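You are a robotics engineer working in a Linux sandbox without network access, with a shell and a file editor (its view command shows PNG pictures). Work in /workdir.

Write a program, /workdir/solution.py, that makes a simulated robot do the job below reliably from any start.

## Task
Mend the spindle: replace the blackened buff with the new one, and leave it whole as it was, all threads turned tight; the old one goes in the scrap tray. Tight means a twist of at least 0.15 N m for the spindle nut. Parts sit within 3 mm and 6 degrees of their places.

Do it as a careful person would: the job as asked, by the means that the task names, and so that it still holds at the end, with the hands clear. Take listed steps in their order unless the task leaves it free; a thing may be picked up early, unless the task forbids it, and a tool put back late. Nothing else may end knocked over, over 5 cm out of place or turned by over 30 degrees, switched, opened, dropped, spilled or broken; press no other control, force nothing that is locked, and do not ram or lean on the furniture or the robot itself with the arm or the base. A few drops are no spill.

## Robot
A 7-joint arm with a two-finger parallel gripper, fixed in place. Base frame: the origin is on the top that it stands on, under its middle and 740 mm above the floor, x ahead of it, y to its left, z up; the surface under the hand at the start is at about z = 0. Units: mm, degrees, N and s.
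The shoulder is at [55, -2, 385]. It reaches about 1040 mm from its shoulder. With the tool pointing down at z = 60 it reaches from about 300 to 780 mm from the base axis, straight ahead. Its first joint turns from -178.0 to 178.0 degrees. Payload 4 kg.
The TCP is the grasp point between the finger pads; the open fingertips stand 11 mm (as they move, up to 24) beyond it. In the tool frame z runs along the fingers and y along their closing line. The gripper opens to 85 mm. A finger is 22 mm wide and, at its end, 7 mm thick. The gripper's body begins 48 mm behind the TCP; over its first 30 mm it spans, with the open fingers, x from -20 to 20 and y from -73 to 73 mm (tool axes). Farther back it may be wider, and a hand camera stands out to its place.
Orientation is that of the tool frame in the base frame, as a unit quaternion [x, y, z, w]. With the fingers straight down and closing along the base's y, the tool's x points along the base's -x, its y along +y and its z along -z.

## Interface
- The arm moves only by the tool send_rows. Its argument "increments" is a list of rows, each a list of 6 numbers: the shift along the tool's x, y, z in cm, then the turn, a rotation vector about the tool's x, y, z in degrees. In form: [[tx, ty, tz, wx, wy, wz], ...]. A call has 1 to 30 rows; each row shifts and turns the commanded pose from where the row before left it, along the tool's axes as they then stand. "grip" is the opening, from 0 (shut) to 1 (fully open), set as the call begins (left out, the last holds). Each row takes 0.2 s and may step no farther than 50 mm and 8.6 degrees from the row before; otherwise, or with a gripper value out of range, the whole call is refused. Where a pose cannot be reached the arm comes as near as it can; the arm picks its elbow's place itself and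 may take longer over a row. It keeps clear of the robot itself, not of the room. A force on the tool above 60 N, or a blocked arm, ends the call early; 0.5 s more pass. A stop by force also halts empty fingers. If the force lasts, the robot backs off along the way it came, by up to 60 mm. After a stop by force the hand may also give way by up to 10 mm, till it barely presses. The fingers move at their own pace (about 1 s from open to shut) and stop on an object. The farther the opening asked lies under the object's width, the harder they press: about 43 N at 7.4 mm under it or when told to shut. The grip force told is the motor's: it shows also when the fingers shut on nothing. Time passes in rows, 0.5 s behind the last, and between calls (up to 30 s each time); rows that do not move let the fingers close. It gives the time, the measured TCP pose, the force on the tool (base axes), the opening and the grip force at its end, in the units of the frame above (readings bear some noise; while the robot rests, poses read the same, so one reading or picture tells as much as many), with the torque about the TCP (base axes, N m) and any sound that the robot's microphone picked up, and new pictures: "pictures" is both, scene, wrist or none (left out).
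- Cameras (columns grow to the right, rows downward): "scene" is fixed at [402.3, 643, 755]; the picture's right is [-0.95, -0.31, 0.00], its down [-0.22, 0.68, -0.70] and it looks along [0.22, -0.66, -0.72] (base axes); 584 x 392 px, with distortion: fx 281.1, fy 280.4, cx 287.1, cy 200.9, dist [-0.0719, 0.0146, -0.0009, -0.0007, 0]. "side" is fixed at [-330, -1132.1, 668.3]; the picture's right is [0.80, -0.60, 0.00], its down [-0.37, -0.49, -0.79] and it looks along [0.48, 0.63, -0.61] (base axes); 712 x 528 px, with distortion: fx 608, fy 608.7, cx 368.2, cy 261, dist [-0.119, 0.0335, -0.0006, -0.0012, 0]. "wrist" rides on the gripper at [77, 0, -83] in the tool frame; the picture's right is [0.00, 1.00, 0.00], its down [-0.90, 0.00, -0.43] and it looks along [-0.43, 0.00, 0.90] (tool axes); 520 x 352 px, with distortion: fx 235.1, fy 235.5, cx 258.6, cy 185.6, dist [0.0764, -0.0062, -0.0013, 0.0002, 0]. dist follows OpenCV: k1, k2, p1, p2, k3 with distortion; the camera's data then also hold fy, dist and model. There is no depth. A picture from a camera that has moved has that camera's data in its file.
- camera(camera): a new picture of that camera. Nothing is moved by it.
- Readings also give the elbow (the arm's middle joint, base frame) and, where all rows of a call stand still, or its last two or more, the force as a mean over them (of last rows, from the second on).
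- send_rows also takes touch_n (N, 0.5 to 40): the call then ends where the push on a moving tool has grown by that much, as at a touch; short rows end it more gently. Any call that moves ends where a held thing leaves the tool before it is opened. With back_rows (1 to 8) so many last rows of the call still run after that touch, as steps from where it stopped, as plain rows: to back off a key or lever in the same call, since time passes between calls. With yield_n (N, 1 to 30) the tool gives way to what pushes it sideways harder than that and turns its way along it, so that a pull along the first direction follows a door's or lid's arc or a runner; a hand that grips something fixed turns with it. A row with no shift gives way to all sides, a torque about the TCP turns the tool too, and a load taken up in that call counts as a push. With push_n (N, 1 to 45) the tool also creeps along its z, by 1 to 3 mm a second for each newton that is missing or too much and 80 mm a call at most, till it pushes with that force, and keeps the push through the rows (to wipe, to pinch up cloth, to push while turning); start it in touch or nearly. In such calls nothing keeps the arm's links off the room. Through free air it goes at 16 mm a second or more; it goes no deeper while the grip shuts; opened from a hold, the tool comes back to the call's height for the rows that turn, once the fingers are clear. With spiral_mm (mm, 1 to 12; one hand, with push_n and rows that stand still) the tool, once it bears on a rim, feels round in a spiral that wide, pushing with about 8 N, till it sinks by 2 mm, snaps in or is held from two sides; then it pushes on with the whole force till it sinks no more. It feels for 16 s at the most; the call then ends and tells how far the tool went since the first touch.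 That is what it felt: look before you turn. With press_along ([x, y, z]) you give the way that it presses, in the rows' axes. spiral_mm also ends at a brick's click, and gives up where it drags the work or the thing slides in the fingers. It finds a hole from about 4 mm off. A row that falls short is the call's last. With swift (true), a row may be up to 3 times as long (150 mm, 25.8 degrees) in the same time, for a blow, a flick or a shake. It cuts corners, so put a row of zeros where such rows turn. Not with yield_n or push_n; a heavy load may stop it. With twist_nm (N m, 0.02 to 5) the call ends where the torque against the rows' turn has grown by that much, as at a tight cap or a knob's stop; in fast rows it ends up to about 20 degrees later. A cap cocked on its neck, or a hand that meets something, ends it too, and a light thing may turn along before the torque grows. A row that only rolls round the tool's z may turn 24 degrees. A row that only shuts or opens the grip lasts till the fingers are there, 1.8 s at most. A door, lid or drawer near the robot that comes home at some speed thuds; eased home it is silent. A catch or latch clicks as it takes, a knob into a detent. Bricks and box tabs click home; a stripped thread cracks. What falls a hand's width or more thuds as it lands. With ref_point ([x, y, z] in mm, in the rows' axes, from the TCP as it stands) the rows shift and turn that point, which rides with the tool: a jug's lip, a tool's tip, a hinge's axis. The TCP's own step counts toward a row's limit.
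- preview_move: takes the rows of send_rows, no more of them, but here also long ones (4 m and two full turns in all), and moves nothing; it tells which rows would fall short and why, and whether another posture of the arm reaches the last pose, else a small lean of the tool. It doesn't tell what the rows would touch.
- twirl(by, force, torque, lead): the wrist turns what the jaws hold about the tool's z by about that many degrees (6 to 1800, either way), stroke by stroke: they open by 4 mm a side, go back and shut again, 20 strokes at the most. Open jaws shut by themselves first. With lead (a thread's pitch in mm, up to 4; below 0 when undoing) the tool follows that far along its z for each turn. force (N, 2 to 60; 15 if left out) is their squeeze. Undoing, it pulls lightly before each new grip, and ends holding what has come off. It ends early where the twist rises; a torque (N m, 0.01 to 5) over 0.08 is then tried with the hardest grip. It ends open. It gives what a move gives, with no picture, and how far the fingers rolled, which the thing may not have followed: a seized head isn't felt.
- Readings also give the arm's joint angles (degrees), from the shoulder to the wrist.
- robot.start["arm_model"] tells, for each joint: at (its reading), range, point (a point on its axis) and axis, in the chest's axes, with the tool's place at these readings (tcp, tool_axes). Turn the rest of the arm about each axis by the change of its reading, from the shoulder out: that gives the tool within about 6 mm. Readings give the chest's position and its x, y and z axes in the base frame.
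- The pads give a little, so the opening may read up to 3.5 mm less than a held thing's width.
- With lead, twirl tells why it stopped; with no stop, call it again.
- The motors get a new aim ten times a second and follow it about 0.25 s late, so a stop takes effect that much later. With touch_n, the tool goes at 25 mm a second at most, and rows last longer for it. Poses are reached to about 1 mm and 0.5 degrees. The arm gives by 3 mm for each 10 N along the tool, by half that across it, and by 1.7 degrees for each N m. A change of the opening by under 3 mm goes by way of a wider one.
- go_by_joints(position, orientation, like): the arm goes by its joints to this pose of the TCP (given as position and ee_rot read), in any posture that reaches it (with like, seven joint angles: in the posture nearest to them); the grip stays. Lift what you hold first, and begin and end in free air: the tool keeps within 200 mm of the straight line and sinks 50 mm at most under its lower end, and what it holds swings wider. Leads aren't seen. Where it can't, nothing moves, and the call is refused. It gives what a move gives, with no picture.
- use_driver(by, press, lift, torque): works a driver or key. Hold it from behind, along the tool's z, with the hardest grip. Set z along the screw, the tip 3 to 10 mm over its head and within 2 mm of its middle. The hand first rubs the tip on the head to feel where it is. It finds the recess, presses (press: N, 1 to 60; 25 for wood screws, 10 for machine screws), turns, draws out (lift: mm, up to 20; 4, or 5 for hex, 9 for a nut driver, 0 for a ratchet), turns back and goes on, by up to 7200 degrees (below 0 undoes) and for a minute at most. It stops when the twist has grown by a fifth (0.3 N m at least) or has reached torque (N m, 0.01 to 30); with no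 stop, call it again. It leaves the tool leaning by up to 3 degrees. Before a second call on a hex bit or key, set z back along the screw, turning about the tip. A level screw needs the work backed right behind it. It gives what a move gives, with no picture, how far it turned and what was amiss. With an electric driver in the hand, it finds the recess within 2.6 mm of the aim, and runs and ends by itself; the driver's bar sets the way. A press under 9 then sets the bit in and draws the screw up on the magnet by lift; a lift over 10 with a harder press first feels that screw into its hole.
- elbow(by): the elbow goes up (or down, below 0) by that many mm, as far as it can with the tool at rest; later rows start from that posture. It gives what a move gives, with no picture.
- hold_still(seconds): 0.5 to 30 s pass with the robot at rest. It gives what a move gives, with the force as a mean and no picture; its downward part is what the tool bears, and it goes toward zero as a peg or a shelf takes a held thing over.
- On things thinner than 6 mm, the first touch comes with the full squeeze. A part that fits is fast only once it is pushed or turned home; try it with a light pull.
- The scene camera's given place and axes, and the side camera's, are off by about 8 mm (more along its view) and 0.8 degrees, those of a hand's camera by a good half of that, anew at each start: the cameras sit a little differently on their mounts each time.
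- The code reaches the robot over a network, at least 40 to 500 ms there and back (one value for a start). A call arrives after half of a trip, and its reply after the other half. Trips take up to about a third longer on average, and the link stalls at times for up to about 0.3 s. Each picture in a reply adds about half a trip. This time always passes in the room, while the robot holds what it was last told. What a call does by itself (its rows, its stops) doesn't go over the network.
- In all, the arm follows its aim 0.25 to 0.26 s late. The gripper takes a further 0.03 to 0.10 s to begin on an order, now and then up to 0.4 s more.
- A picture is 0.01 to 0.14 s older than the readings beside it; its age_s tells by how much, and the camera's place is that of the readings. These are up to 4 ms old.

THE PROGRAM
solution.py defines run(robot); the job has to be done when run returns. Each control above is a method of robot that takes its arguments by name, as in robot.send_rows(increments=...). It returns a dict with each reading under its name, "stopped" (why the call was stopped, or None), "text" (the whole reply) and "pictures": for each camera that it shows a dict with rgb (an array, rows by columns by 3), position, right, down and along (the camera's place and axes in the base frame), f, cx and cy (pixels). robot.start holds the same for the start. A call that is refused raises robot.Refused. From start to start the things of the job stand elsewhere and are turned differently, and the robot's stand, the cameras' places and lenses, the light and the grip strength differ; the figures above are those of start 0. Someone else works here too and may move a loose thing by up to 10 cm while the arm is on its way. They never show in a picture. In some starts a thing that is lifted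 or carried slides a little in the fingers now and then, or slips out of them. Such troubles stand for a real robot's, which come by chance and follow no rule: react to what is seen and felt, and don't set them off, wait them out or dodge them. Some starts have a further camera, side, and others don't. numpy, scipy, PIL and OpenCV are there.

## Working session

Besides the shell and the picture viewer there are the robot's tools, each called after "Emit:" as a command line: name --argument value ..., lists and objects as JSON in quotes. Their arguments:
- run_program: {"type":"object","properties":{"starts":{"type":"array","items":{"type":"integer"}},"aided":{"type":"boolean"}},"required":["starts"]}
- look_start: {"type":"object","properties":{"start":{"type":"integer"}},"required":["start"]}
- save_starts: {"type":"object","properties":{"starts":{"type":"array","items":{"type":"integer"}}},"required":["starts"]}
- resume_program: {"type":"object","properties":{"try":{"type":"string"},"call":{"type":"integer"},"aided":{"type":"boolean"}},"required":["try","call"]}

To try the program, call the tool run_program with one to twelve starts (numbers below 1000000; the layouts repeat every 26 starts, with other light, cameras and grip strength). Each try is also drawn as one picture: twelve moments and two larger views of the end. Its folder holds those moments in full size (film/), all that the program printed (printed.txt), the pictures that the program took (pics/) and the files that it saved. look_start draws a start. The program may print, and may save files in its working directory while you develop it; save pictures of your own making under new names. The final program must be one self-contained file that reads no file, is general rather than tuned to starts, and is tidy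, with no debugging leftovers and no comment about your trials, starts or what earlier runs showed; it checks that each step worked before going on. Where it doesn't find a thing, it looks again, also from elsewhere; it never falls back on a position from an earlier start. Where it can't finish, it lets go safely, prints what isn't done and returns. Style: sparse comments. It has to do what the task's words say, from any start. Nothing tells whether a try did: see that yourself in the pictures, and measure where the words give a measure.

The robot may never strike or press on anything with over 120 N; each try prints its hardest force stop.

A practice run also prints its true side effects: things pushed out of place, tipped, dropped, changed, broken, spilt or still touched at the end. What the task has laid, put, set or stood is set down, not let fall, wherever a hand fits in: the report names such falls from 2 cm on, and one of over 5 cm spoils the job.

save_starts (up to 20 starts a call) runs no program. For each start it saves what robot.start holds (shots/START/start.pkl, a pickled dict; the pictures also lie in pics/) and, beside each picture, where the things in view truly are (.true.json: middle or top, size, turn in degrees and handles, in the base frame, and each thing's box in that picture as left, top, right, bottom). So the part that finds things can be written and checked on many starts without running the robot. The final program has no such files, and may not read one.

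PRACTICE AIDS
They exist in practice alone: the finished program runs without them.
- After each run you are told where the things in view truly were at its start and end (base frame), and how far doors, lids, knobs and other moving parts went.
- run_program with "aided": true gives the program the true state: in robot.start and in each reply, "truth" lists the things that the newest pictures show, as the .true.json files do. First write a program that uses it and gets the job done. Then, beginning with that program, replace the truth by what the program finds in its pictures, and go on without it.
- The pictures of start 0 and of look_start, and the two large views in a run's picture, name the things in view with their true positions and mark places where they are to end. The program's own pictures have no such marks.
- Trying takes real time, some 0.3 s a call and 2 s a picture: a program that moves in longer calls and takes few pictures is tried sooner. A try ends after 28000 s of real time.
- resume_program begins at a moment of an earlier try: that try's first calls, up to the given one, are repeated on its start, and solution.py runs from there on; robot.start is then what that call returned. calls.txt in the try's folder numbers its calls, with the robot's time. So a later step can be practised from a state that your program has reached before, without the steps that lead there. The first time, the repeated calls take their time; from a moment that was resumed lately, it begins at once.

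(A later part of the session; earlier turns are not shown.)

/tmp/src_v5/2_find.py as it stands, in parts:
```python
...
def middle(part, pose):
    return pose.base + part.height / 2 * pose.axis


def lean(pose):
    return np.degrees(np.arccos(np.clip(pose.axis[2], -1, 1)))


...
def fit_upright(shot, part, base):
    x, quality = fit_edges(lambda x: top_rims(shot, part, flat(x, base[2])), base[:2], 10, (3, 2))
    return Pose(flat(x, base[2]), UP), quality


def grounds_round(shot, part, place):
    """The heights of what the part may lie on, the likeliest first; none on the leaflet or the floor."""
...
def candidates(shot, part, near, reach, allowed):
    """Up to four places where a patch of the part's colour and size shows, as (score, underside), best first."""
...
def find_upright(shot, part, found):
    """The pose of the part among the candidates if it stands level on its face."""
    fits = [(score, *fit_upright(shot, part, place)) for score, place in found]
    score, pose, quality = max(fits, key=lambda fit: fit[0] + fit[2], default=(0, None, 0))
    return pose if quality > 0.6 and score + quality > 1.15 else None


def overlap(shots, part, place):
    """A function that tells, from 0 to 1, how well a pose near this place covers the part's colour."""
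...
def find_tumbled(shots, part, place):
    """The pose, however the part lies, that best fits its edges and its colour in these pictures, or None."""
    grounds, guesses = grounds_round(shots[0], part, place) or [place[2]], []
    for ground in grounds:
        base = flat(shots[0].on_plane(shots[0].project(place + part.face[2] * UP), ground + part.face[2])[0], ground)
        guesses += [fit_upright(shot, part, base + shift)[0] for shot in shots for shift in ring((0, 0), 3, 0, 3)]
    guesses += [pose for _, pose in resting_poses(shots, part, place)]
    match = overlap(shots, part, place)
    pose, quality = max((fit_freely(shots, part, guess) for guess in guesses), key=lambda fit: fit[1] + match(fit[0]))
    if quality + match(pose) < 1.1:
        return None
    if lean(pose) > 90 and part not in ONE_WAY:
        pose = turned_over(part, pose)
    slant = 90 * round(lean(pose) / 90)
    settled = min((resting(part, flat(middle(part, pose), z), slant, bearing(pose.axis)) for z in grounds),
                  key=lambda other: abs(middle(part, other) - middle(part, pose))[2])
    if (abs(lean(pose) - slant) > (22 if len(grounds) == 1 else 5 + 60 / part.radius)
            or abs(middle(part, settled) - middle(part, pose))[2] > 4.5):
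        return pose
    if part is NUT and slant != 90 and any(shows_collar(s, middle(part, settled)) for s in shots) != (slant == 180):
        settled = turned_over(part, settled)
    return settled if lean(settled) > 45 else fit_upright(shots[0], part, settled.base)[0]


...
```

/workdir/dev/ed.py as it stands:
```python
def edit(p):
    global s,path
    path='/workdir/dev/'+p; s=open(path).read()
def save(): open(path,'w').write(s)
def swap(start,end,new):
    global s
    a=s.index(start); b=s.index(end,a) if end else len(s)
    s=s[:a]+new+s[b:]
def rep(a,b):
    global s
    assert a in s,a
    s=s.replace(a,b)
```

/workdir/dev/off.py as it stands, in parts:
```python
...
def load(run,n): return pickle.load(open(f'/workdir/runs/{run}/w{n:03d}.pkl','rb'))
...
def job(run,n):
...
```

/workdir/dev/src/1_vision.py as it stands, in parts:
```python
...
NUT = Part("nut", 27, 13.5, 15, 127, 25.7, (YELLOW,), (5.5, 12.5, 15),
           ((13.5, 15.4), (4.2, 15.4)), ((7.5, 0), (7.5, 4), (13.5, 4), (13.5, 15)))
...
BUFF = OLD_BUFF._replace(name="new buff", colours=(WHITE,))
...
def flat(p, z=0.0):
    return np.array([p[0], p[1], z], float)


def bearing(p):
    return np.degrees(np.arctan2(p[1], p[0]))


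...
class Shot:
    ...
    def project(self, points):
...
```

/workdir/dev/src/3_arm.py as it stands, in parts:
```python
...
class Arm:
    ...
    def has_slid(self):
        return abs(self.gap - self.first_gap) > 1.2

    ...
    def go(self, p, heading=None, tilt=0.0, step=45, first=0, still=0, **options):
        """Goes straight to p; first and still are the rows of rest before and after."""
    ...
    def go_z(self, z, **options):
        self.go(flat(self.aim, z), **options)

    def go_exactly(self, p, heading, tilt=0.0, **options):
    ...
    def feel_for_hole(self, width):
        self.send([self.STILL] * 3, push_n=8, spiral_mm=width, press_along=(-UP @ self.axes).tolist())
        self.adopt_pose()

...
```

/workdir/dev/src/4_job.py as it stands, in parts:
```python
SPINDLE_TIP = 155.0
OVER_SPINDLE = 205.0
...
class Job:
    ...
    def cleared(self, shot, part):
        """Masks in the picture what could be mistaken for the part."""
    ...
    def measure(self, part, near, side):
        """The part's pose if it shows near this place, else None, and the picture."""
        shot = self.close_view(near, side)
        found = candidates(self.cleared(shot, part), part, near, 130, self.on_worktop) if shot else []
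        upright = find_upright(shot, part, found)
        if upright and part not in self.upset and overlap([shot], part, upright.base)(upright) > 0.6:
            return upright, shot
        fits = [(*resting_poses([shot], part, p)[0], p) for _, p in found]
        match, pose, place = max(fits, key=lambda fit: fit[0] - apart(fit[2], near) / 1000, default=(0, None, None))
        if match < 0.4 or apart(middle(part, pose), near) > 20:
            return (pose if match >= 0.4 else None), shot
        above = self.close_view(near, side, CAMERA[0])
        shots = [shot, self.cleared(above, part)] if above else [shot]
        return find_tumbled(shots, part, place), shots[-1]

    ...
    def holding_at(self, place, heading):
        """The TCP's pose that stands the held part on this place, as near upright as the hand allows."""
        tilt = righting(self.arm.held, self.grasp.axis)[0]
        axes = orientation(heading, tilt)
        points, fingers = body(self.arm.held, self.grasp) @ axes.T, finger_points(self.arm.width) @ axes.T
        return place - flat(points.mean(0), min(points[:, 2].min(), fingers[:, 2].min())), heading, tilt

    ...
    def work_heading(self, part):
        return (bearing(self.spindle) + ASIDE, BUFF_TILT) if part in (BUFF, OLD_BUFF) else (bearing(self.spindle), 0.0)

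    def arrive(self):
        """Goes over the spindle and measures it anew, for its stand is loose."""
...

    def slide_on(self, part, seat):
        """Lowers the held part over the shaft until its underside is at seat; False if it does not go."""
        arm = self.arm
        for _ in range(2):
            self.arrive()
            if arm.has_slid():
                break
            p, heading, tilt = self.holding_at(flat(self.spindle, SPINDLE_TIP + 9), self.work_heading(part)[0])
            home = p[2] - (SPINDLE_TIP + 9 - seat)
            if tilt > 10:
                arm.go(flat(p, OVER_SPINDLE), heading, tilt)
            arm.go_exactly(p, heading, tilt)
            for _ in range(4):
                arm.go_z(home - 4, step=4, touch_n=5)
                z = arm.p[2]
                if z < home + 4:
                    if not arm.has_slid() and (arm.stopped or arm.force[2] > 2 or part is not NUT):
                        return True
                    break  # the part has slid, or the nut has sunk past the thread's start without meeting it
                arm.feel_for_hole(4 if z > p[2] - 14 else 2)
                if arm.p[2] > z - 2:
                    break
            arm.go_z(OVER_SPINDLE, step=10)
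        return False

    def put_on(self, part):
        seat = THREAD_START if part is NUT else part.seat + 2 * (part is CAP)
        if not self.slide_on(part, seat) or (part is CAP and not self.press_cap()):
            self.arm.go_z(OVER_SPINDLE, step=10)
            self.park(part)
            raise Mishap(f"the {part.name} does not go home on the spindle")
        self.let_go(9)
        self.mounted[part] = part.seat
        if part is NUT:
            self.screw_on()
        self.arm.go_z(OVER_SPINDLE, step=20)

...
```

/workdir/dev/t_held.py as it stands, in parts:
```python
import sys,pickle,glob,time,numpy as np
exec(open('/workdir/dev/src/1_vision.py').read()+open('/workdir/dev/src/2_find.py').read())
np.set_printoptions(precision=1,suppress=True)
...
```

```bash
cd /workdir; python3 - <<'E'
import glob,json,re,collections
T=collections.defaultdict(set)
for f in glob.glob('shots/*/pics/*.true.json'):
    n=int(f.split('/')[1]); d=json.load(open(f))
    for t in (d if isinstance(d,list) else d.get('things',[])):
        if t['name']=='buff': T[n%26].add((t['centre'][2],t.get('tilt')))
print({k:v for k,v in sorted(T.items())})
C=collections.Counter()
for f in sorted(glob.glob('runs/0[12]*/log.txt')):
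    k=0
    for l in open(f):
        if 'slide_on/feel_for_hole' in l: k+=1
        if '# slide_on' in l: C[(l.split('(')[1].split(')')[0],k,'True' in l)]+=1; k=0
print(sorted(C.items()))
full={int(f.split('start')[1].split('/')[0])%26 for f in glob.glob('runs/*/log.txt') if 'STEP cap put_on' in open(f).read()}
print('layouts without a full run',sorted(set(range(26))-full))
E
sed -n '/def grips/,/def pick/p' dev/src/4_job.py
```

```text
{0: {(15.0, 18)}, 1: {(17.0, 0)}, 2: {(8.0, 0)}, 3: {(8.0, 0)}, 4: {(8.0, 0)}, 5: {(17.0, 0)}, 6: {(17.0, 0)}, 7: {(17.0, 0)}, 8: {(8.0, 0)}, 9: {(17.0, 0)}, 10: {(17.0, 0)}, 11: {(13.0, 13)}, 12: {(8.0, 0)}, 13: {(17.0, 0)}, 14: {(8.0, 0)}, 15: {(17.0, 0)}, 16: {(8.0, 0)}, 17: {(8.0, 0)}, 18: {(17.0, 0)}, 19: {(17.0, 0)}, 20: {(8.0, 0)}, 21: {(8.0, 0)}, 22: {(8.0, 0)}, 23: {(17.0, 0)}, 24: {(8.0, 0)}, 25: {(8.0, 0)}}
[(('cap', 0, True), 30), (('cap', 1, True), 3), (('cotton wheel', 0, True), 17), (('cotton wheel', 1, True), 17), (('flange', 0, True), 32), (('flange', 1, True), 2), (('new buff', 0, True), 18), (('new buff', 1, True), 16), (('new buff', 5, False), 1), (('nut', 0, True), 34), (('spacer', 0, True), 31), (('spacer', 1, True), 3)]
layouts without a full run [12, 13]
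    def grips(self, part, pose, shot):
        """The ways to grip a loose part, best first; those that can stand it up count for more."""
        clutter = shot.edgy() & ~ndimage.binary_dilation(shot.covered(body(part, pose)), iterations=5)
        options = []
        for turn, tilt in product(range(-160, 161, 5), (0, BUFF_TILT, -12, 20, 50, -25, tilt_range(part)[0])):
            heading = bearing(pose.base) + turn
            axes = orientation(heading, tilt)
            seen_as = min([pose] + [turned_over(part, pose)] * (part not in ONE_WAY),
                          key=lambda way: righting(part, way.axis @ axes)[1])
            askew, width = np.degrees(np.arcsin(abs(pose.axis @ axes[:, 1]))), part.width
            if part is FLANGE and lean(pose) > 15:
                width = 2 * part.radius
            elif askew > 45:
                askew, width = 90 - askew, part.height
            if askew > 20:
                continue
            ready = lean(pose) == 0 and tilt == self.work_heading(part)[1]
            for shift in (0, 4, -4):
                p = grip_point(part, seen_as, heading, tilt, width) + shift * towards(heading)
                room, fingers = self.room(p, axes), p + finger_points(width + 12) @ axes.T
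                finger_room = self.finger_room(part, fingers) if room > 3 else -9
                if finger_room > -1:
                    landing = np.vstack([ring(tip, 3, self.places[part][2] + 3, 6) for tip in fingers])
                    cost = (2 * askew + 0.6 * righting(part, seen_as.axis @ axes)[1] + (not ready) * (14 + 0.15 * abs(tilt))
                            + max(30 - room, 0) + 10 * max(4 - finger_room, 0) + 3 * abs(shift)
                            + 100 * clutter[shot.pixels(landing)].mean() + 0.1 * abs(turn - ASIDE * (tilt > 20)))
                    options.append((cost, Grip(seen_as, p, heading, tilt, width, ready)))
                if finger_room > 4:
                    break
        return [grip for _, grip in sorted(options, key=lambda option: option[0])]

    def pick(self, part, grip):
```

```bash
cd /workdir; for r in 028_start312 028_start323; do n=$(grep -n "STEP new buff" runs/$r/log.txt | cut -d: -f1); sed -n "$n,+22p" runs/$r/log.txt | sed 's/  */ /g; s#g/_c/fetch/##' | grep -v "pick/\|put_on" | cut -c1-150; done; cat > /tmp/v.py <<'E'
exec(open('/workdir/dev/off.py').read())
ims=[]
for r in ('028_start312','028_start323'):
    for f in sorted(glob.glob(f'/workdir/runs/{r}/w*.pkl')):
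        d=pickle.load(open(f,'rb'))
        if d['part']=='new buff' and 'close_view' in d['who']:
            j,d,sh=job(r,int(f[-7:-4])); t=d['truth']['buff']; c=np.array(t['centre'])
            j.cleared(sh,BUFF)
            found=candidates(sh,BUFF,flat(c),130,j.on_worktop); up=find_upright(sh,BUFF,found)
            print(f,t,found,up,overlap([sh],BUFF,up.base)(up),fit_upright(sh,BUFF,up.base)[1],grounds_round(sh,BUFF,up.base))
            p=find_tumbled([sh],BUFF,found[0][1]); print('  free',p and (middle(BUFF,p),lean(p),bearing(p.axis)))
            u,v=sh.project(c).astype(int); ims.append(cv2.resize(d['rgb'][max(v-80,0):v+80,u-100:u+100],(800,640),interpolation=cv2.INTER_CUBIC)); break
cv2.imwrite('/tmp/a.png',np.hstack(ims)[...,::-1])
E
python3 /tmp/v.py
```

```text
138 371.5 locate/measure/close_view/look/travel/go 8 {'grip': 70} [ 105.6 -415.7 110.5] h-76 t0 F [ 0.1 0.2 -0.3] Mz -0.01 g 70.1 q [-1 2 26 6] 
 # find_upright (new buff) -> ([ 206.91 -404.66 0. ] [0. 0. 1.])
139 373.7 locate/measure/close_view/look/travel/go 5 {'grip': 70} [ 207.3 -404. 111.5] h-63 t0 F [0.6 0.2 0.1] Mz -0.02 g 70.1 q [-4 6 28 2] 
 # find_upright (new buff) -> ([ 205.72 -405.34 0. ] [0. 0. 1.])
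 HELD buff [-12.4 0.2 21. ] 0
 # pick (new buff) -> True
 # fit_plate () -> ([ 131.28 -565.65 0. ] 64.24)
129 320.1 locate/measure/close_view/look/travel/go 11 {'grip': 70} [ 210.2 -314.9 207.6] h-56 t0 F [ 0.1 0.3 -0.1] Mz -0.04 g 69.9 q [-22 16 37 -8] 
 TRUE polishing cloth [286.0, 46.0, 17.0] None
 # find_upright (new buff) -> ([ 207.66 -310.93 0. ] [0. 0. 1.])
 HELD buff [-3.7 -0.1 12.2] 13
 # pick (new buff) -> True
 # fit_plate () -> ([ 55.37 -596.76 0. ] 27.10)
/workdir/runs/028_start312/w138.pkl {'name': 'buff', 'centre': [205.0, -406.0, 8.0], 'size': [52.0, 52.0, 16.0], 'yaw': 136.0, 'tilt': 0, 'foot_top_z': [0.0, 16.0]} [(np.float32(0.9980469), array([ 205.51, -405.49,    0.  ])), (np.float32(0.38682607), array([ 279.02, -454.99,    0.  ])), (np.float32(0.26373628), array([ 285.01, -413.  ,    0.  ]))] Pose(base=array([ 206.92, -404.66,    0.  ]), axis=array([0., 0., 1.])) 0.8697166744078031 1.0 [0.0, 9.0]
  free (array([ 206.92, -404.66,    8.  ]), np.float64(0.0), np.float64(0.0))
/workdir/runs/028_start323/w129.pkl {'name': 'buff', 'centre': [207.0, -311.0, 13.0], 'size': [52.0, 52.0, 16.0], 'yaw': -23.0, 'tilt': 13, 'foot_top_z': [-1.0, 28.0]} [(np.float32(1.0), array([ 204.51, -310.5 ,    0.  ]))] Pose(base=array([ 207.62, -310.92,    0.  ]), axis=array([0., 0., 1.])) 0.9109826589595376 0.7222222222222222 [0.0, 9.0]
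  free (array([ 207.53, -311.01,   11.78]), np.float64(10.555029880378367), np.float64(-44.682712986612295))
```

View /tmp/a.png

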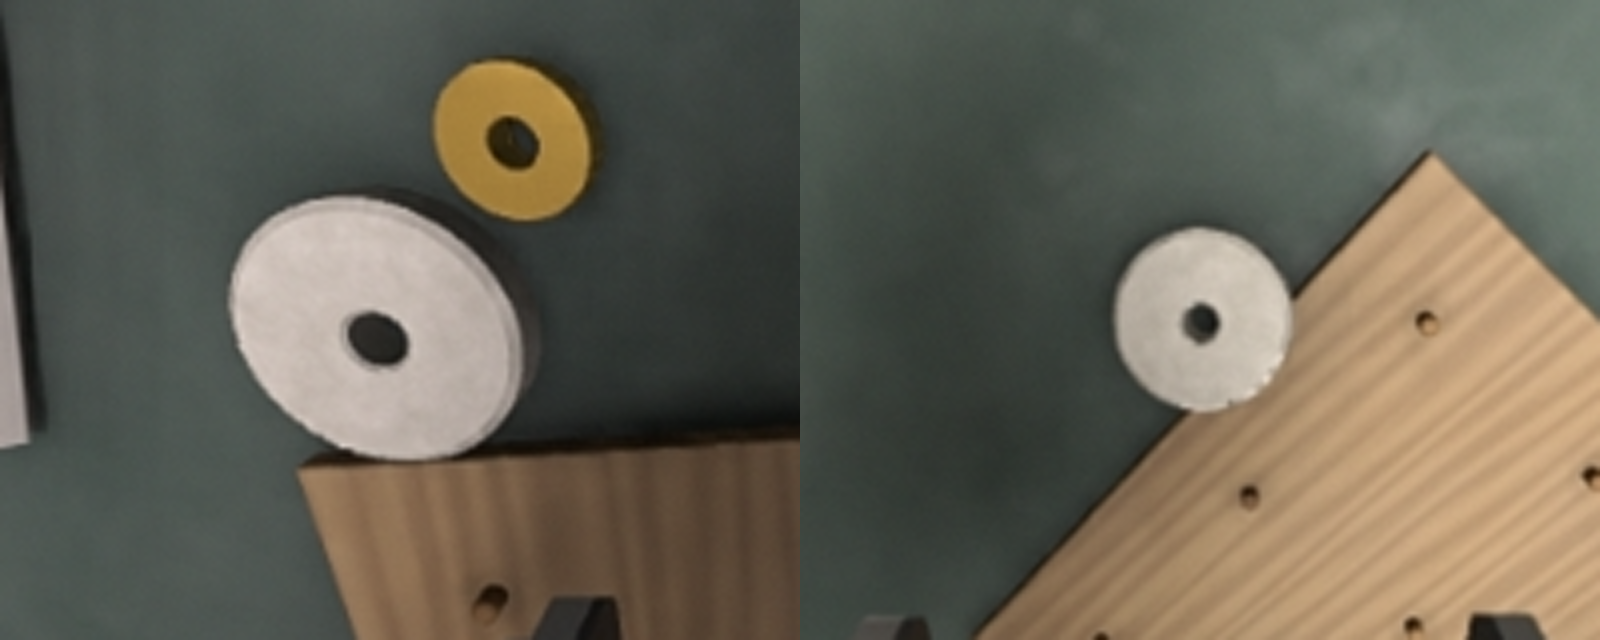

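```bash
cd /workdir; python3 - <<'E'
exec(open('/workdir/dev/ed.py').read())
edit('src/2_find.py')
rep("5 + 60 / part.radius","1.5 + 100 / part.radius")
save()
edit('src/4_job.py')
rep('''        if upright and part not in self.upset and overlap([shot], part, upright.base)(upright) > 0.6:
            return upright, shot
''','''        if (upright and part not in self.upset and len(grounds_round(shot, part, upright.base)) == 1
                and overlap([shot], part, upright.base)(upright) > 0.6):
            return upright, shot
''')
swap('''    def slide_on(self, part, seat):''','''    def put_on(self, part):''','''    def slide_on(self, part, seat):
        """Lowers the held part over the shaft until its underside is at seat; False if it does not go."""
        arm = self.arm
        self.arrive()
        if arm.has_slid():
            return False
        p, heading, tilt = self.holding_at(flat(self.spindle, SPINDLE_TIP + 9), self.work_heading(part)[0])
        home = p[2] - (SPINDLE_TIP + 9 - seat)
        if tilt > 10:
            arm.go(flat(p, OVER_SPINDLE), heading, tilt)
        arm.go_exactly(p, heading, tilt)
        for spirals_left in (2, 1, 0):
            arm.go_z(home - 4, step=4, touch_n=5)
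            z = arm.p[2]
            if z < home + 4:
                met = bool(arm.stopped) or arm.force[2] > 2
                return not arm.has_slid() and (met or part is not NUT)
            if spirals_left:
                arm.feel_for_hole(4 if z > p[2] - 14 else 2)
            if arm.p[2] > z - 2:
                break
        return False

''')
save()
E
dev/build.sh; sed -n '/def put_on/,/def screw_on/p' dev/src/4_job.py
```

```text
1499 /workdir/solution.py
    def put_on(self, part):
        seat = THREAD_START if part is NUT else part.seat + 2 * (part is CAP)
        if not self.slide_on(part, seat) or (part is CAP and not self.press_cap()):
            self.arm.go_z(OVER_SPINDLE, step=10)
            self.park(part)
            raise Mishap(f"the {part.name} does not go home on the spindle")
        self.let_go(9)
        self.mounted[part] = part.seat
        if part is NUT:
            self.screw_on()
        self.arm.go_z(OVER_SPINDLE, step=20)

    def screw_on(self):
```

Emit:
run_program --starts '[323,349,375,338,364,390,324,325,326,327,328,329]' --aided true

```text
start 323: the program ran to its end; ended at 746 s after 328 calls; force stops 0; side effects: none; picture: runs/029_start323/film.png
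truly, at the start (base frame, mm): spindle stand middle [55.0, -597.0, 77.0], turned -63.0 degrees; green abrasive wheel middle [55.0, -597.0, 46.0], turned -63.0 degrees; buff middle [207.0, -311.0, 13.0], turned -23.0 degrees; stitched cotton wheel middle [55.0, -597.0, 105.0], turned -63.0 degrees; clamp flange middle [55.0, -597.0, 120.0], turned -63.0 degrees; spindle nut middle [55.0, -597.0, 134.0], turned -63.0 degrees; tip cap middle [55.0, -597.0, 153.0], turned -63.0 degrees; blackened buff middle [55.0, -597.0, 74.0], turned -63.0 degrees; worn tray top [19.0, -775.0, 4.0], turned -98.0 degrees; spares board middle [81.0, -257.0, 9.0], turned -98.0 degrees
truly, at the end (base frame, mm): spindle stand middle [55.0, -597.0, 77.0], turned -63.0 degrees; green abrasive wheel middle [55.0, -597.0, 46.0], turned -63.0 degrees; buff middle [55.0, -597.0, 74.0], turned 22.0 degrees; stitched cotton wheel middle [56.0, -597.0, 105.0], turned -67.0 degrees; clamp flange middle [55.0, -597.0, 120.0], turned -57.0 degrees; spindle nut middle [55.0, -597.0, 134.0], turned 76.0 degrees; tip cap middle [55.0, -597.0, 153.0], turned -63.0 degrees; blackened buff middle [19.0, -774.0, 12.0], turned -107.0 degrees; worn tray top [19.0, -775.0, 4.0], turned -98.0 degrees; scrap tray middle [19.0, -775.0, 15.0], turned -98.0 degrees; spindle leaflet middle [420.0, -566.0, 133.0], turned -104.0 degrees
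The spindle is mended and the blackened buff is in the scrap tray.

start 349: the program ran to its end; ended at 761 s after 317 calls; force stops 0; side effects: none; picture: runs/029_start349/film.png
truly, at the start (base frame, mm): spindle stand middle [55.0, -597.0, 77.0], turned -63.0 degrees; green abrasive wheel middle [55.0, -597.0, 46.0], turned -63.0 degrees; buff middle [207.0, -311.0, 13.0], turned -23.0 degrees; stitched cotton wheel middle [55.0, -597.0, 105.0], turned -63.0 degrees; clamp flange middle [55.0, -597.0, 120.0], turned -63.0 degrees; spindle nut middle [55.0, -597.0, 134.0], turned -63.0 degrees; tip cap middle [55.0, -597.0, 153.0], turned -63.0 degrees; blackened buff middle [55.0, -597.0, 74.0], turned -63.0 degrees; worn tray top [19.0, -775.0, 4.0], turned -98.0 degrees; spindle leaflet middle [420.0, -566.0, 133.0], turned -104.0 degrees; spares board middle [81.0, -257.0, 9.0], turned -98.0 degrees
truly, at the end (base frame, mm): spindle stand middle [55.0, -597.0, 77.0], turned -63.0 degrees; green abrasive wheel middle [55.0, -597.0, 46.0], turned -63.0 degrees; buff middle [54.0, -598.0, 74.0], turned -37.0 degrees; stitched cotton wheel middle [55.0, -597.0, 105.0], turned -60.0 degrees; clamp flange middle [55.0, -597.0, 120.0], turned -67.0 degrees; spindle nut middle [55.0, -597.0, 134.0], turned 80.0 degrees; tip cap middle [55.0, -597.0, 153.0], turned -63.0 degrees; blackened buff middle [18.0, -775.0, 12.0], turned -107.0 degrees; worn tray top [19.0, -775.0, 4.0], turned -98.0 degrees; scrap tray middle [19.0, -775.0, 15.0], turned -98.0 degrees; spindle leaflet middle [420.0, -566.0, 133.0], turned -104.0 degrees
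The spindle is mended and the blackened buff is in the scrap tray.

start 375: the program ran to its end; ended at 866 s after 341 calls; force stops 0; side effects: none; picture: runs/029_start375/film.png
truly, at the start (base frame, mm): spindle stand middle [55.0, -597.0, 77.0], turned -63.0 degrees; green abrasive wheel middle [55.0, -597.0, 46.0], turned -63.0 degrees; buff middle [206.0, -312.0, 13.0], turned -23.0 degrees; stitched cotton wheel middle [55.0, -597.0, 105.0], turned -63.0 degrees; clamp flange middle [55.0, -597.0, 120.0], turned -63.0 degrees; spindle nut middle [55.0, -597.0, 134.0], turned -63.0 degrees; tip cap middle [55.0, -597.0, 153.0], turned -63.0 degrees; blackened buff middle [55.0, -597.0, 74.0], turned -63.0 degrees; worn tray top [19.0, -775.0, 4.0], turned -98.0 degrees
truly, at the end (base frame, mm): spindle stand middle [55.0, -597.0, 77.0], turned -63.0 degrees; green abrasive wheel middle [55.0, -597.0, 46.0], turned -63.0 degrees; buff middle [55.0, -597.0, 74.0], turned -34.0 degrees; stitched cotton wheel middle [54.0, -597.0, 105.0], turned -54.0 degrees; clamp flange middle [54.0, -597.0, 120.0], turned -62.0 degrees; spindle nut middle [55.0, -597.0, 134.0], turned 78.0 degrees; tip cap middle [55.0, -597.0, 153.0], turned -64.0 degrees; blackened buff middle [20.0, -773.0, 12.0], turned -107.0 degrees; worn tray top [19.0, -775.0, 4.0], turned -98.0 degrees; scrap tray middle [19.0, -775.0, 15.0], turned -98.0 degrees; spindle leaflet middle [420.0, -566.0, 133.0], turned -104.0 degrees
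The spindle is mended and the blackened buff is in the scrap tray.

start 338: the program ran to its end; ended at 812 s after 324 calls; force stops 0; side effects: none; picture: runs/029_start338/film.png
truly, at the start (base frame, mm): spindle stand middle [130.0, -566.0, 77.0], turned -116.0 degrees; green abrasive wheel middle [130.0, -566.0, 46.0], turned -116.0 degrees; wheel spacer middle [130.0, -566.0, 59.0], turned -116.0 degrees; buff middle [104.0, -414.0, 15.0], turned 135.0 degrees; wheel spacer middle [130.0, -566.0, 89.0], turned -116.0 degrees; stitched cotton wheel middle [130.0, -566.0, 105.0], turned -116.0 degrees; clamp flange middle [130.0, -566.0, 120.0], turned -116.0 degrees; spindle nut middle [130.0, -566.0, 134.0], turned -116.0 degrees; tip cap middle [130.0, -566.0, 153.0], turned -116.0 degrees; blackened buff middle [130.0, -566.0, 74.0], turned -116.0 degrees; worn tray top [43.0, -777.0, 4.0], turned -102.0 degrees; spindle leaflet middle [367.0, -573.0, 133.0], turned -91.0 degrees; spares board middle [79.0, -294.0, 9.0], turned -72.0 degrees
truly, at the end (base frame, mm): spindle stand middle [130.0, -566.0, 77.0], turned -116.0 degrees; green abrasive wheel middle [130.0, -566.0, 46.0], turned -116.0 degrees; wheel spacer middle [130.0, -566.0, 59.0], turned -116.0 degrees; buff middle [131.0, -566.0, 74.0], turned -154.0 degrees; wheel spacer middle [129.0, -566.0, 89.0], turned -117.0 degrees; stitched cotton wheel middle [130.0, -566.0, 105.0], turned -116.0 degrees; clamp flange middle [130.0, -566.0, 120.0], turned -119.0 degrees; spindle nut middle [130.0, -566.0, 134.0], turned 26.0 degrees; tip cap middle [130.0, -566.0, 153.0], turned -118.0 degrees; blackened buff middle [44.0, -776.0, 12.0], turned -166.0 degrees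; worn tray top [43.0, -777.0, 4.0], turned -102.0 degrees; spindle leaflet middle [367.0, -573.0, 133.0], turned -91.0 degrees; scrap tray middle [43.0, -777.0, 15.0], turned -102.0 degrees; spares board middle [79.0, -294.0, 9.0], turned -72.0 degrees
The spindle is mended and the blackened buff is in the scrap tray.

start 364: the program ran to its end; ended at 754 s after 329 calls; force stops 0; side effects: none; picture: runs/029_start364/film.png
truly, at the start (base frame, mm): spindle stand middle [130.0, -566.0, 77.0], turned -116.0 degrees; green abrasive wheel middle [130.0, -566.0, 46.0], turned -116.0 degrees; buff middle [104.0, -414.0, 15.0], turned 135.0 degrees; stitched cotton wheel middle [130.0, -566.0, 105.0], turned -116.0 degrees; clamp flange middle [130.0, -566.0, 120.0], turned -116.0 degrees; spindle nut middle [130.0, -566.0, 134.0], turned -116.0 degrees; tip cap middle [130.0, -566.0, 153.0], turned -116.0 degrees; blackened buff middle [130.0, -566.0, 74.0], turned -116.0 degrees; worn tray top [42.0, -777.0, 4.0], turned -102.0 degrees; spares board middle [79.0, -294.0, 9.0], turned -72.0 degrees
truly, at the end (base frame, mm): spindle stand middle [130.0, -566.0, 77.0], turned -116.0 degrees; green abrasive wheel middle [130.0, -566.0, 46.0], turned -116.0 degrees; buff middle [131.0, -566.0, 74.0], turned 129.0 degrees; stitched cotton wheel middle [130.0, -566.0, 105.0], turned -115.0 degrees; clamp flange middle [130.0, -565.0, 120.0], turned -118.0 degrees; spindle nut middle [130.0, -566.0, 134.0], turned 21.0 degrees; tip cap middle [130.0, -566.0, 153.0], turned -121.0 degrees; blackened buff middle [43.0, -776.0, 12.0], turned -166.0 degrees; worn tray top [42.0, -777.0, 4.0], turned -102.0 degrees; spindle leaflet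 middle [367.0, -573.0, 133.0], turned -92.0 degrees; scrap tray middle [42.0, -777.0, 15.0], turned -102.0 degrees; spares board middle [79.0, -294.0, 9.0], turned -72.0 degrees
The spindle is mended and the blackened buff is in the scrap tray.

start 390: the program ran to its end; ended at 732 s after 321 calls; force stops 0; side effects: none; picture: runs/029_start390/film.png
truly, at the start (base frame, mm): spindle stand middle [130.0, -566.0, 77.0], turned -116.0 degrees; green abrasive wheel middle [130.0, -566.0, 46.0], turned -116.0 degrees; buff middle [104.0, -414.0, 15.0], turned 135.0 degrees; stitched cotton wheel middle [130.0, -566.0, 105.0], turned -116.0 degrees; clamp flange middle [130.0, -566.0, 120.0], turned -116.0 degrees; spindle nut middle [130.0, -566.0, 134.0], turned -116.0 degrees; tip cap middle [130.0, -566.0, 153.0], turned -116.0 degrees; blackened buff middle [130.0, -566.0, 74.0], turned -116.0 degrees; worn tray top [43.0, -777.0, 4.0], turned -102.0 degrees; spindle leaflet middle [367.0, -573.0, 133.0], turned -91.0 degrees; spares board middle [79.0, -294.0, 9.0], turned -72.0 degrees
truly, at the end (base frame, mm): spindle stand middle [130.0, -566.0, 77.0], turned -116.0 degrees; green abrasive wheel middle [130.0, -566.0, 46.0], turned -116.0 degrees; buff middle [131.0, -567.0, 74.0], turned 131.0 degrees; stitched cotton wheel middle [131.0, -566.0, 105.0], turned -116.0 degrees; clamp flange middle [131.0, -566.0, 120.0], turned -116.0 degrees; spindle nut middle [130.0, -566.0, 134.0], turned 16.0 degrees; tip cap middle [130.0, -566.0, 153.0], turned -121.0 degrees; blackened buff middle [45.0, -778.0, 12.0], turned -166.0 degrees; worn tray top [43.0, -777.0, 4.0], turned -102.0 degrees; spindle leaflet middle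 [367.0, -573.0, 133.0], turned -91.0 degrees; scrap tray middle [43.0, -777.0, 15.0], turned -102.0 degrees; spares board middle [79.0, -294.0, 9.0], turned -72.0 degrees
The spindle is mended and the blackened buff is in the scrap tray.

start 324: the program ran to its end; ended at 815 s after 331 calls; force stops 0; side effects: none; picture: runs/029_start324/film.png
truly, at the start (base frame, mm): spindle stand middle [21.0, -544.0, 77.0], turned -143.0 degrees; green abrasive wheel middle [21.0, -544.0, 46.0], turned -143.0 degrees; buff middle [184.0, -465.0, 8.0], turned 165.0 degrees; stitched cotton wheel middle [21.0, -544.0, 105.0], turned -143.0 degrees; clamp flange middle [21.0, -544.0, 120.0], turned -143.0 degrees; spindle nut middle [21.0, -544.0, 134.0], turned -143.0 degrees; tip cap middle [21.0, -544.0, 153.0], turned -143.0 degrees; blackened buff middle [21.0, -544.0, 74.0], turned -143.0 degrees; worn tray top [79.0, -792.0, 4.0], turned -88.0 degrees; spindle leaflet middle [391.0, -514.0, 133.0], turned -102.0 degrees; spares board middle [112.0, -280.0, 9.0], turned -94.0 degrees
truly, at the end (base frame, mm): spindle stand middle [21.0, -544.0, 77.0], turned -143.0 degrees; green abrasive wheel middle [21.0, -545.0, 46.0], turned -143.0 degrees; buff middle [21.0, -544.0, 74.0], turned 161.0 degrees; stitched cotton wheel middle [21.0, -544.0, 105.0], turned -138.0 degrees; clamp flange middle [21.0, -545.0, 120.0], turned -62.0 degrees; spindle nut middle [21.0, -544.0, 134.0], turned -30.0 degrees; tip cap middle [21.0, -544.0, 153.0], turned -140.0 degrees; blackened buff middle [78.0, -792.0, 12.0], turned -179.0 degrees; worn tray top [79.0, -792.0, 4.0], turned -88.0 degrees; scrap tray middle [79.0, -792.0, 15.0], turned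 -88.0 degrees; spares board middle [112.0, -280.0, 9.0], turned -94.0 degrees; spindle leaflet middle [391.0, -514.0, 133.0], turned -102.0 degrees
The spindle is mended and the blackened buff is in the scrap tray.

start 325: the program ran to its end; ended at 688 s after 295 calls; force stops 0; side effects: none; picture: runs/029_start325/film.png
truly, at the start (base frame, mm): spindle stand middle [-2.0, -508.0, 77.0], turned -117.0 degrees; green abrasive wheel middle [-2.0, -508.0, 46.0], turned -117.0 degrees; buff middle [77.0, -277.0, 17.0], turned -59.0 degrees; stitched cotton wheel middle [-2.0, -508.0, 105.0], turned -117.0 degrees; clamp flange middle [-2.0, -508.0, 120.0], turned -117.0 degrees; spindle nut middle [-2.0, -508.0, 134.0], turned -117.0 degrees; tip cap middle [-2.0, -508.0, 153.0], turned -117.0 degrees; blackened buff middle [-2.0, -508.0, 74.0], turned -117.0 degrees; worn tray top [74.0, -749.0, 4.0], turned -124.0 degrees; spares board middle [37.0, -259.0, 9.0], turned -94.0 degrees
truly, at the end (base frame, mm): spindle stand middle [-2.0, -508.0, 77.0], turned -117.0 degrees; green abrasive wheel middle [-2.0, -508.0, 46.0], turned -117.0 degrees; buff middle [-2.0, -507.0, 74.0], turned -75.0 degrees; stitched cotton wheel middle [-2.0, -507.0, 105.0], turned -118.0 degrees; clamp flange middle [-2.0, -507.0, 120.0], turned -115.0 degrees; spindle nut middle [-2.0, -508.0, 134.0], turned 27.0 degrees; tip cap middle [-2.0, -508.0, 153.0], turned -117.0 degrees; blackened buff middle [74.0, -748.0, 12.0], turned -150.0 degrees; worn tray top [74.0, -749.0, 4.0], turned -124.0 degrees; scrap tray middle [74.0, -749.0, 15.0], turned -124.0 degrees; spares board middle [37.0, -259.0, 9.0], turned -94.0 degrees; spindle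 leaflet middle [343.0, -500.0, 133.0], turned -93.0 degrees
The spindle is mended and the blackened buff is in the scrap tray.

start 326: the program ran to its end; ended at 754 s after 324 calls; force stops 0; side effects: none; picture: runs/029_start326/film.png
truly, at the start (base frame, mm): spindle stand middle [3.0, -660.0, 77.0], turned -83.0 degrees; green abrasive wheel middle [3.0, -660.0, 46.0], turned -83.0 degrees; buff middle [86.0, -538.0, 8.0], turned 70.0 degrees; stitched cotton wheel middle [3.0, -660.0, 105.0], turned -83.0 degrees; clamp flange middle [3.0, -660.0, 120.0], turned -83.0 degrees; spindle nut middle [3.0, -660.0, 134.0], turned -83.0 degrees; tip cap middle [3.0, -660.0, 153.0], turned -83.0 degrees; blackened buff middle [3.0, -660.0, 74.0], turned -83.0 degrees; worn tray top [81.0, -831.0, 4.0], turned -115.0 degrees
truly, at the end (base frame, mm): spindle stand middle [3.0, -660.0, 77.0], turned -83.0 degrees; green abrasive wheel middle [3.0, -660.0, 46.0], turned -83.0 degrees; buff middle [3.0, -660.0, 74.0], turned 61.0 degrees; stitched cotton wheel middle [3.0, -660.0, 105.0], turned -77.0 degrees; clamp flange middle [3.0, -660.0, 120.0], turned -75.0 degrees; spindle nut middle [3.0, -660.0, 134.0], turned 61.0 degrees; tip cap middle [3.0, -660.0, 153.0], turned -83.0 degrees; blackened buff middle [81.0, -831.0, 12.0], turned -117.0 degrees; worn tray top [81.0, -831.0, 4.0], turned -115.0 degrees; scrap tray middle [81.0, -831.0, 15.0], turned -115.0 degrees; spindle leaflet middle [300.0, -492.0, 133.0], turned -77.0 degrees; spares board middle [20.0, -333.0, 9.0], turned -87.0 degrees
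The spindle is mended and the blackened buff is in the scrap tray.

start 327: the program ran to its end; ended at 720 s after 317 calls; force stops 0; side effects: none; picture: runs/029_start327/film.png
truly, at the start (base frame, mm): spindle stand middle [157.0, -553.0, 77.0], turned -60.0 degrees; green abrasive wheel middle [157.0, -553.0, 46.0], turned -60.0 degrees; buff middle [93.0, -305.0, 17.0], turned -138.0 degrees; stitched cotton wheel middle [157.0, -553.0, 105.0], turned -60.0 degrees; clamp flange middle [157.0, -553.0, 120.0], turned -60.0 degrees; spindle nut middle [157.0, -553.0, 134.0], turned -60.0 degrees; tip cap middle [157.0, -553.0, 153.0], turned -60.0 degrees; blackened buff middle [157.0, -553.0, 74.0], turned -60.0 degrees; worn tray top [0.0, -780.0, 4.0], turned -119.0 degrees; spares board middle [69.0, -268.0, 9.0], turned -74.0 degrees; spindle leaflet middle [404.0, -559.0, 133.0], turned -95.0 degrees
truly, at the end (base frame, mm): spindle stand middle [157.0, -553.0, 77.0], turned -60.0 degrees; green abrasive wheel middle [157.0, -553.0, 46.0], turned -60.0 degrees; buff middle [156.0, -553.0, 74.0], turned -165.0 degrees; stitched cotton wheel middle [157.0, -553.0, 105.0], turned -59.0 degrees; clamp flange middle [157.0, -553.0, 120.0], turned -56.0 degrees; spindle nut middle [157.0, -553.0, 134.0], turned 84.0 degrees; tip cap middle [157.0, -553.0, 153.0], turned -62.0 degrees; blackened buff middle [2.0, -779.0, 12.0], turned -115.0 degrees; worn tray top [0.0, -780.0, 4.0], turned -119.0 degrees; spindle leaflet middle [404.0, -559.0, 133.0], turned -95.0 degrees; scrap tray middle [0.0, -780.0, 15.0], turned -119.0 degrees; spares board middle [69.0, -268.0, 9.0], turned -74.0 degrees
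The spindle is mended and the blackened buff is in the scrap tray.

start 328: the program ran to its end; ended at 712 s after 304 calls; force stops 0; side effects: none; picture: runs/029_start328/film.png
truly, at the start (base frame, mm): spindle stand middle [430.0, 466.0, 77.0], turned 34.0 degrees; green abrasive wheel middle [430.0, 466.0, 46.0], turned 34.0 degrees; buff middle [378.0, 337.0, 8.0], turned 83.0 degrees; stitched cotton wheel middle [430.0, 466.0, 105.0], turned 34.0 degrees; clamp flange middle [430.0, 466.0, 120.0], turned 34.0 degrees; spindle nut middle [430.0, 466.0, 134.0], turned 34.0 degrees; tip cap middle [430.0, 466.0, 153.0], turned 34.0 degrees; blackened buff middle [430.0, 466.0, 74.0], turned 34.0 degrees; worn tray top [624.0, 555.0, 4.0], turned 25.0 degrees; spares board middle [198.0, 272.0, 9.0], turned 43.0 degrees; scrap tray middle [624.0, 555.0, 15.0], turned 25.0 degrees
truly, at the end (base frame, mm): spindle stand middle [430.0, 466.0, 77.0], turned 34.0 degrees; green abrasive wheel middle [430.0, 466.0, 46.0], turned 34.0 degrees; buff middle [430.0, 467.0, 74.0], turned 89.0 degrees; stitched cotton wheel middle [429.0, 466.0, 105.0], turned -23.0 degrees; clamp flange middle [430.0, 466.0, 120.0], turned 83.0 degrees; spindle nut middle [430.0, 466.0, 134.0], turned 133.0 degrees; tip cap middle [430.0, 466.0, 153.0], turned 35.0 degrees; blackened buff middle [624.0, 556.0, 12.0], turned -13.0 degrees; worn tray top [624.0, 555.0, 4.0], turned 25.0 degrees; scrap tray middle [624.0, 555.0, 15.0], turned 25.0 degrees; spindle leaflet middle [153.0, 581.0, 133.0], turned 45.0 degrees; spares board middle [198.0, 272.0, 9.0], turned 43.0 degrees
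The spindle is mended and the blackened buff is in the scrap tray.

start 329: the program ran to its end; ended at 784 s after 315 calls; force stops 0; side effects: none; picture: runs/029_start329/film.png
truly, at the start (base frame, mm): spindle stand middle [-13.0, -628.0, 77.0], turned -82.0 degrees; green abrasive wheel middle [-13.0, -628.0, 46.0], turned -82.0 degrees; buff middle [-21.0, -497.0, 8.0], turned -10.0 degrees; stitched cotton wheel middle [-13.0, -628.0, 105.0], turned -82.0 degrees; clamp flange middle [-13.0, -628.0, 120.0], turned -82.0 degrees; spindle nut middle [-13.0, -628.0, 134.0], turned -82.0 degrees; tip cap middle [-13.0, -628.0, 153.0], turned -82.0 degrees; blackened buff middle [-13.0, -628.0, 74.0], turned -82.0 degrees; worn tray top [53.0, -824.0, 4.0], turned -79.0 degrees; spindle leaflet middle [295.0, -579.0, 133.0], turned -90.0 degrees; spares board middle [30.0, -319.0, 9.0], turned -106.0 degrees
truly, at the end (base frame, mm): spindle stand middle [-13.0, -628.0, 77.0], turned -82.0 degrees; green abrasive wheel middle [-13.0, -628.0, 46.0], turned -82.0 degrees; buff middle [-13.0, -628.0, 74.0], turned -14.0 degrees; stitched cotton wheel middle [-13.0, -627.0, 105.0], turned -90.0 degrees; clamp flange middle [-13.0, -627.0, 120.0], turned -81.0 degrees; spindle nut middle [-13.0, -628.0, 134.0], turned 29.0 degrees; tip cap middle [-13.0, -628.0, 153.0], turned -82.0 degrees; blackened buff middle [54.0, -823.0, 12.0], turned -117.0 degrees; worn tray top [53.0, -824.0, 4.0], turned -79.0 degrees; scrap tray middle [53.0, -824.0, 15.0], turned -79.0 degrees; spindle leaflet middle [295.0, -579.0, 133.0], turned -90.0 degrees; spares board middle [30.0, -319.0, 9.0], turned -106.0 degrees
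The spindle is mended and the blackened buff is in the scrap tray.
```

```bash
cd /workdir; python3 dev/odd.py 029; grep -h "find_tumbled (new buff)" runs/029*/log.txt | sed 's/  */ /g'
```

```text
029_start323 twist [0.3, 0.29] tumbled@136(new_buff_put_on) tumbled@151 spiral@188(spacer_put_on)
029_start324 twist [0.4, 0.43] SLID[,0.1,-1.4,28.6]@75(nut_park) SLIP@76 tumbled@79 spiral@162(new_buff_put_on) spiral@181(spacer_put_on) spiral@199(cotton_wheel_put_on)
029_start325 twist [0.37, 0.45] spiral@171(cotton_wheel_put_on)
029_start326 twist [0.35, 0.43] spiral@189(cotton_wheel_put_on) tumbled@195(flange_put_on) spiral@207 spiral@226(nut_put_on)
029_start327 twist [0.29, 0.4] SLIP@145(new_buff_put_on) tumbled@150 spiral@198(cotton_wheel_put_on)
029_start328 twist [0.29, 0.4] pick-@193(flange_put_on) tumbled@196
029_start329 twist [0.35, 0.41] spiral@148(new_buff_put_on) SLIP@160(spacer_put_on) tumbled@163
029_start338 twist [0.3, 0.41] SLID[,0.6,-0.4,8.4]@73(nut_park) down-@76 tumbled@140(new_buff_put_on) tumbled@153 spiral@186(spacer_put_on) tumbled@192(cotton_wheel_put_on) tumbled@225(nut_put_on)
029_start349 twist [0.29, 0.3] tumbled@131(new_buff_put_on) tumbled@149 spiral@164 SLID[-1.9,-0.1,-0.9]@165 spiral@199(cotton_wheel_put_on) spiral@310(cap_put_on)
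029_start364 twist [0.36, 0.38] SLIP@78(flange_park) feel 114@84 tumbled@140(new_buff_put_on) tumbled@156 spiral@204(cotton_wheel_put_on) tumbled@210(flange_put_on)
029_start375 twist [0.39, 0.47] tumbled@134(new_buff_put_on) tumbled@152 spiral@168 on-@200(cotton_wheel_put_on) tumbled@209
029_start390 twist [0.3, 0.43] tumbled@130(new_buff_put_on) tumbled@145 spiral@161
 # find_tumbled (new buff) -> ([ 206.55 -309.7 4.47] [ 0.17 -0.11 0.98])
 # find_tumbled (new buff) -> ([ 28.2 -466.04 0. ] [0. 0. 1.])
 # find_tumbled (new buff) -> ([ 91.86 -303.27 9. ] [0. 0. 1.])
 # find_tumbled (new buff) -> ([ 104.15 -412.32 6.81] [ 0.04 -0.26 0.97])
 # find_tumbled (new buff) -> ([ -7.21 -539.29 0. ] [0. 0. 1.])
 # find_tumbled (new buff) -> ([ 203.63 -311.52 3.32] [ 0.17 -0.05 0.98])
 # find_tumbled (new buff) -> ([ 26.05 -467.52 0. ] [0. 0. 1.])
 # find_tumbled (new buff) -> ([ 103.56 -412.67 7.28] [ 0.09 -0.23 0.97])
 # find_tumbled (new buff) -> ([ -2.36 -540.55 0. ] [0. 0. 1.])
 # find_tumbled (new buff) -> ([ 206.2 -310.84 5.22] [ 0.19 -0.04 0.98])
 # find_tumbled (new buff) -> ([ 28.19 -465.17 0. ] [0. 0. 1.])
 # find_tumbled (new buff) -> ([ 103.79 -413.65 7.78] [ 0.11 -0.2 0.97])
 # find_tumbled (new buff) -> ([ -3. -536.54 0. ] [0. 0. 1.])
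```

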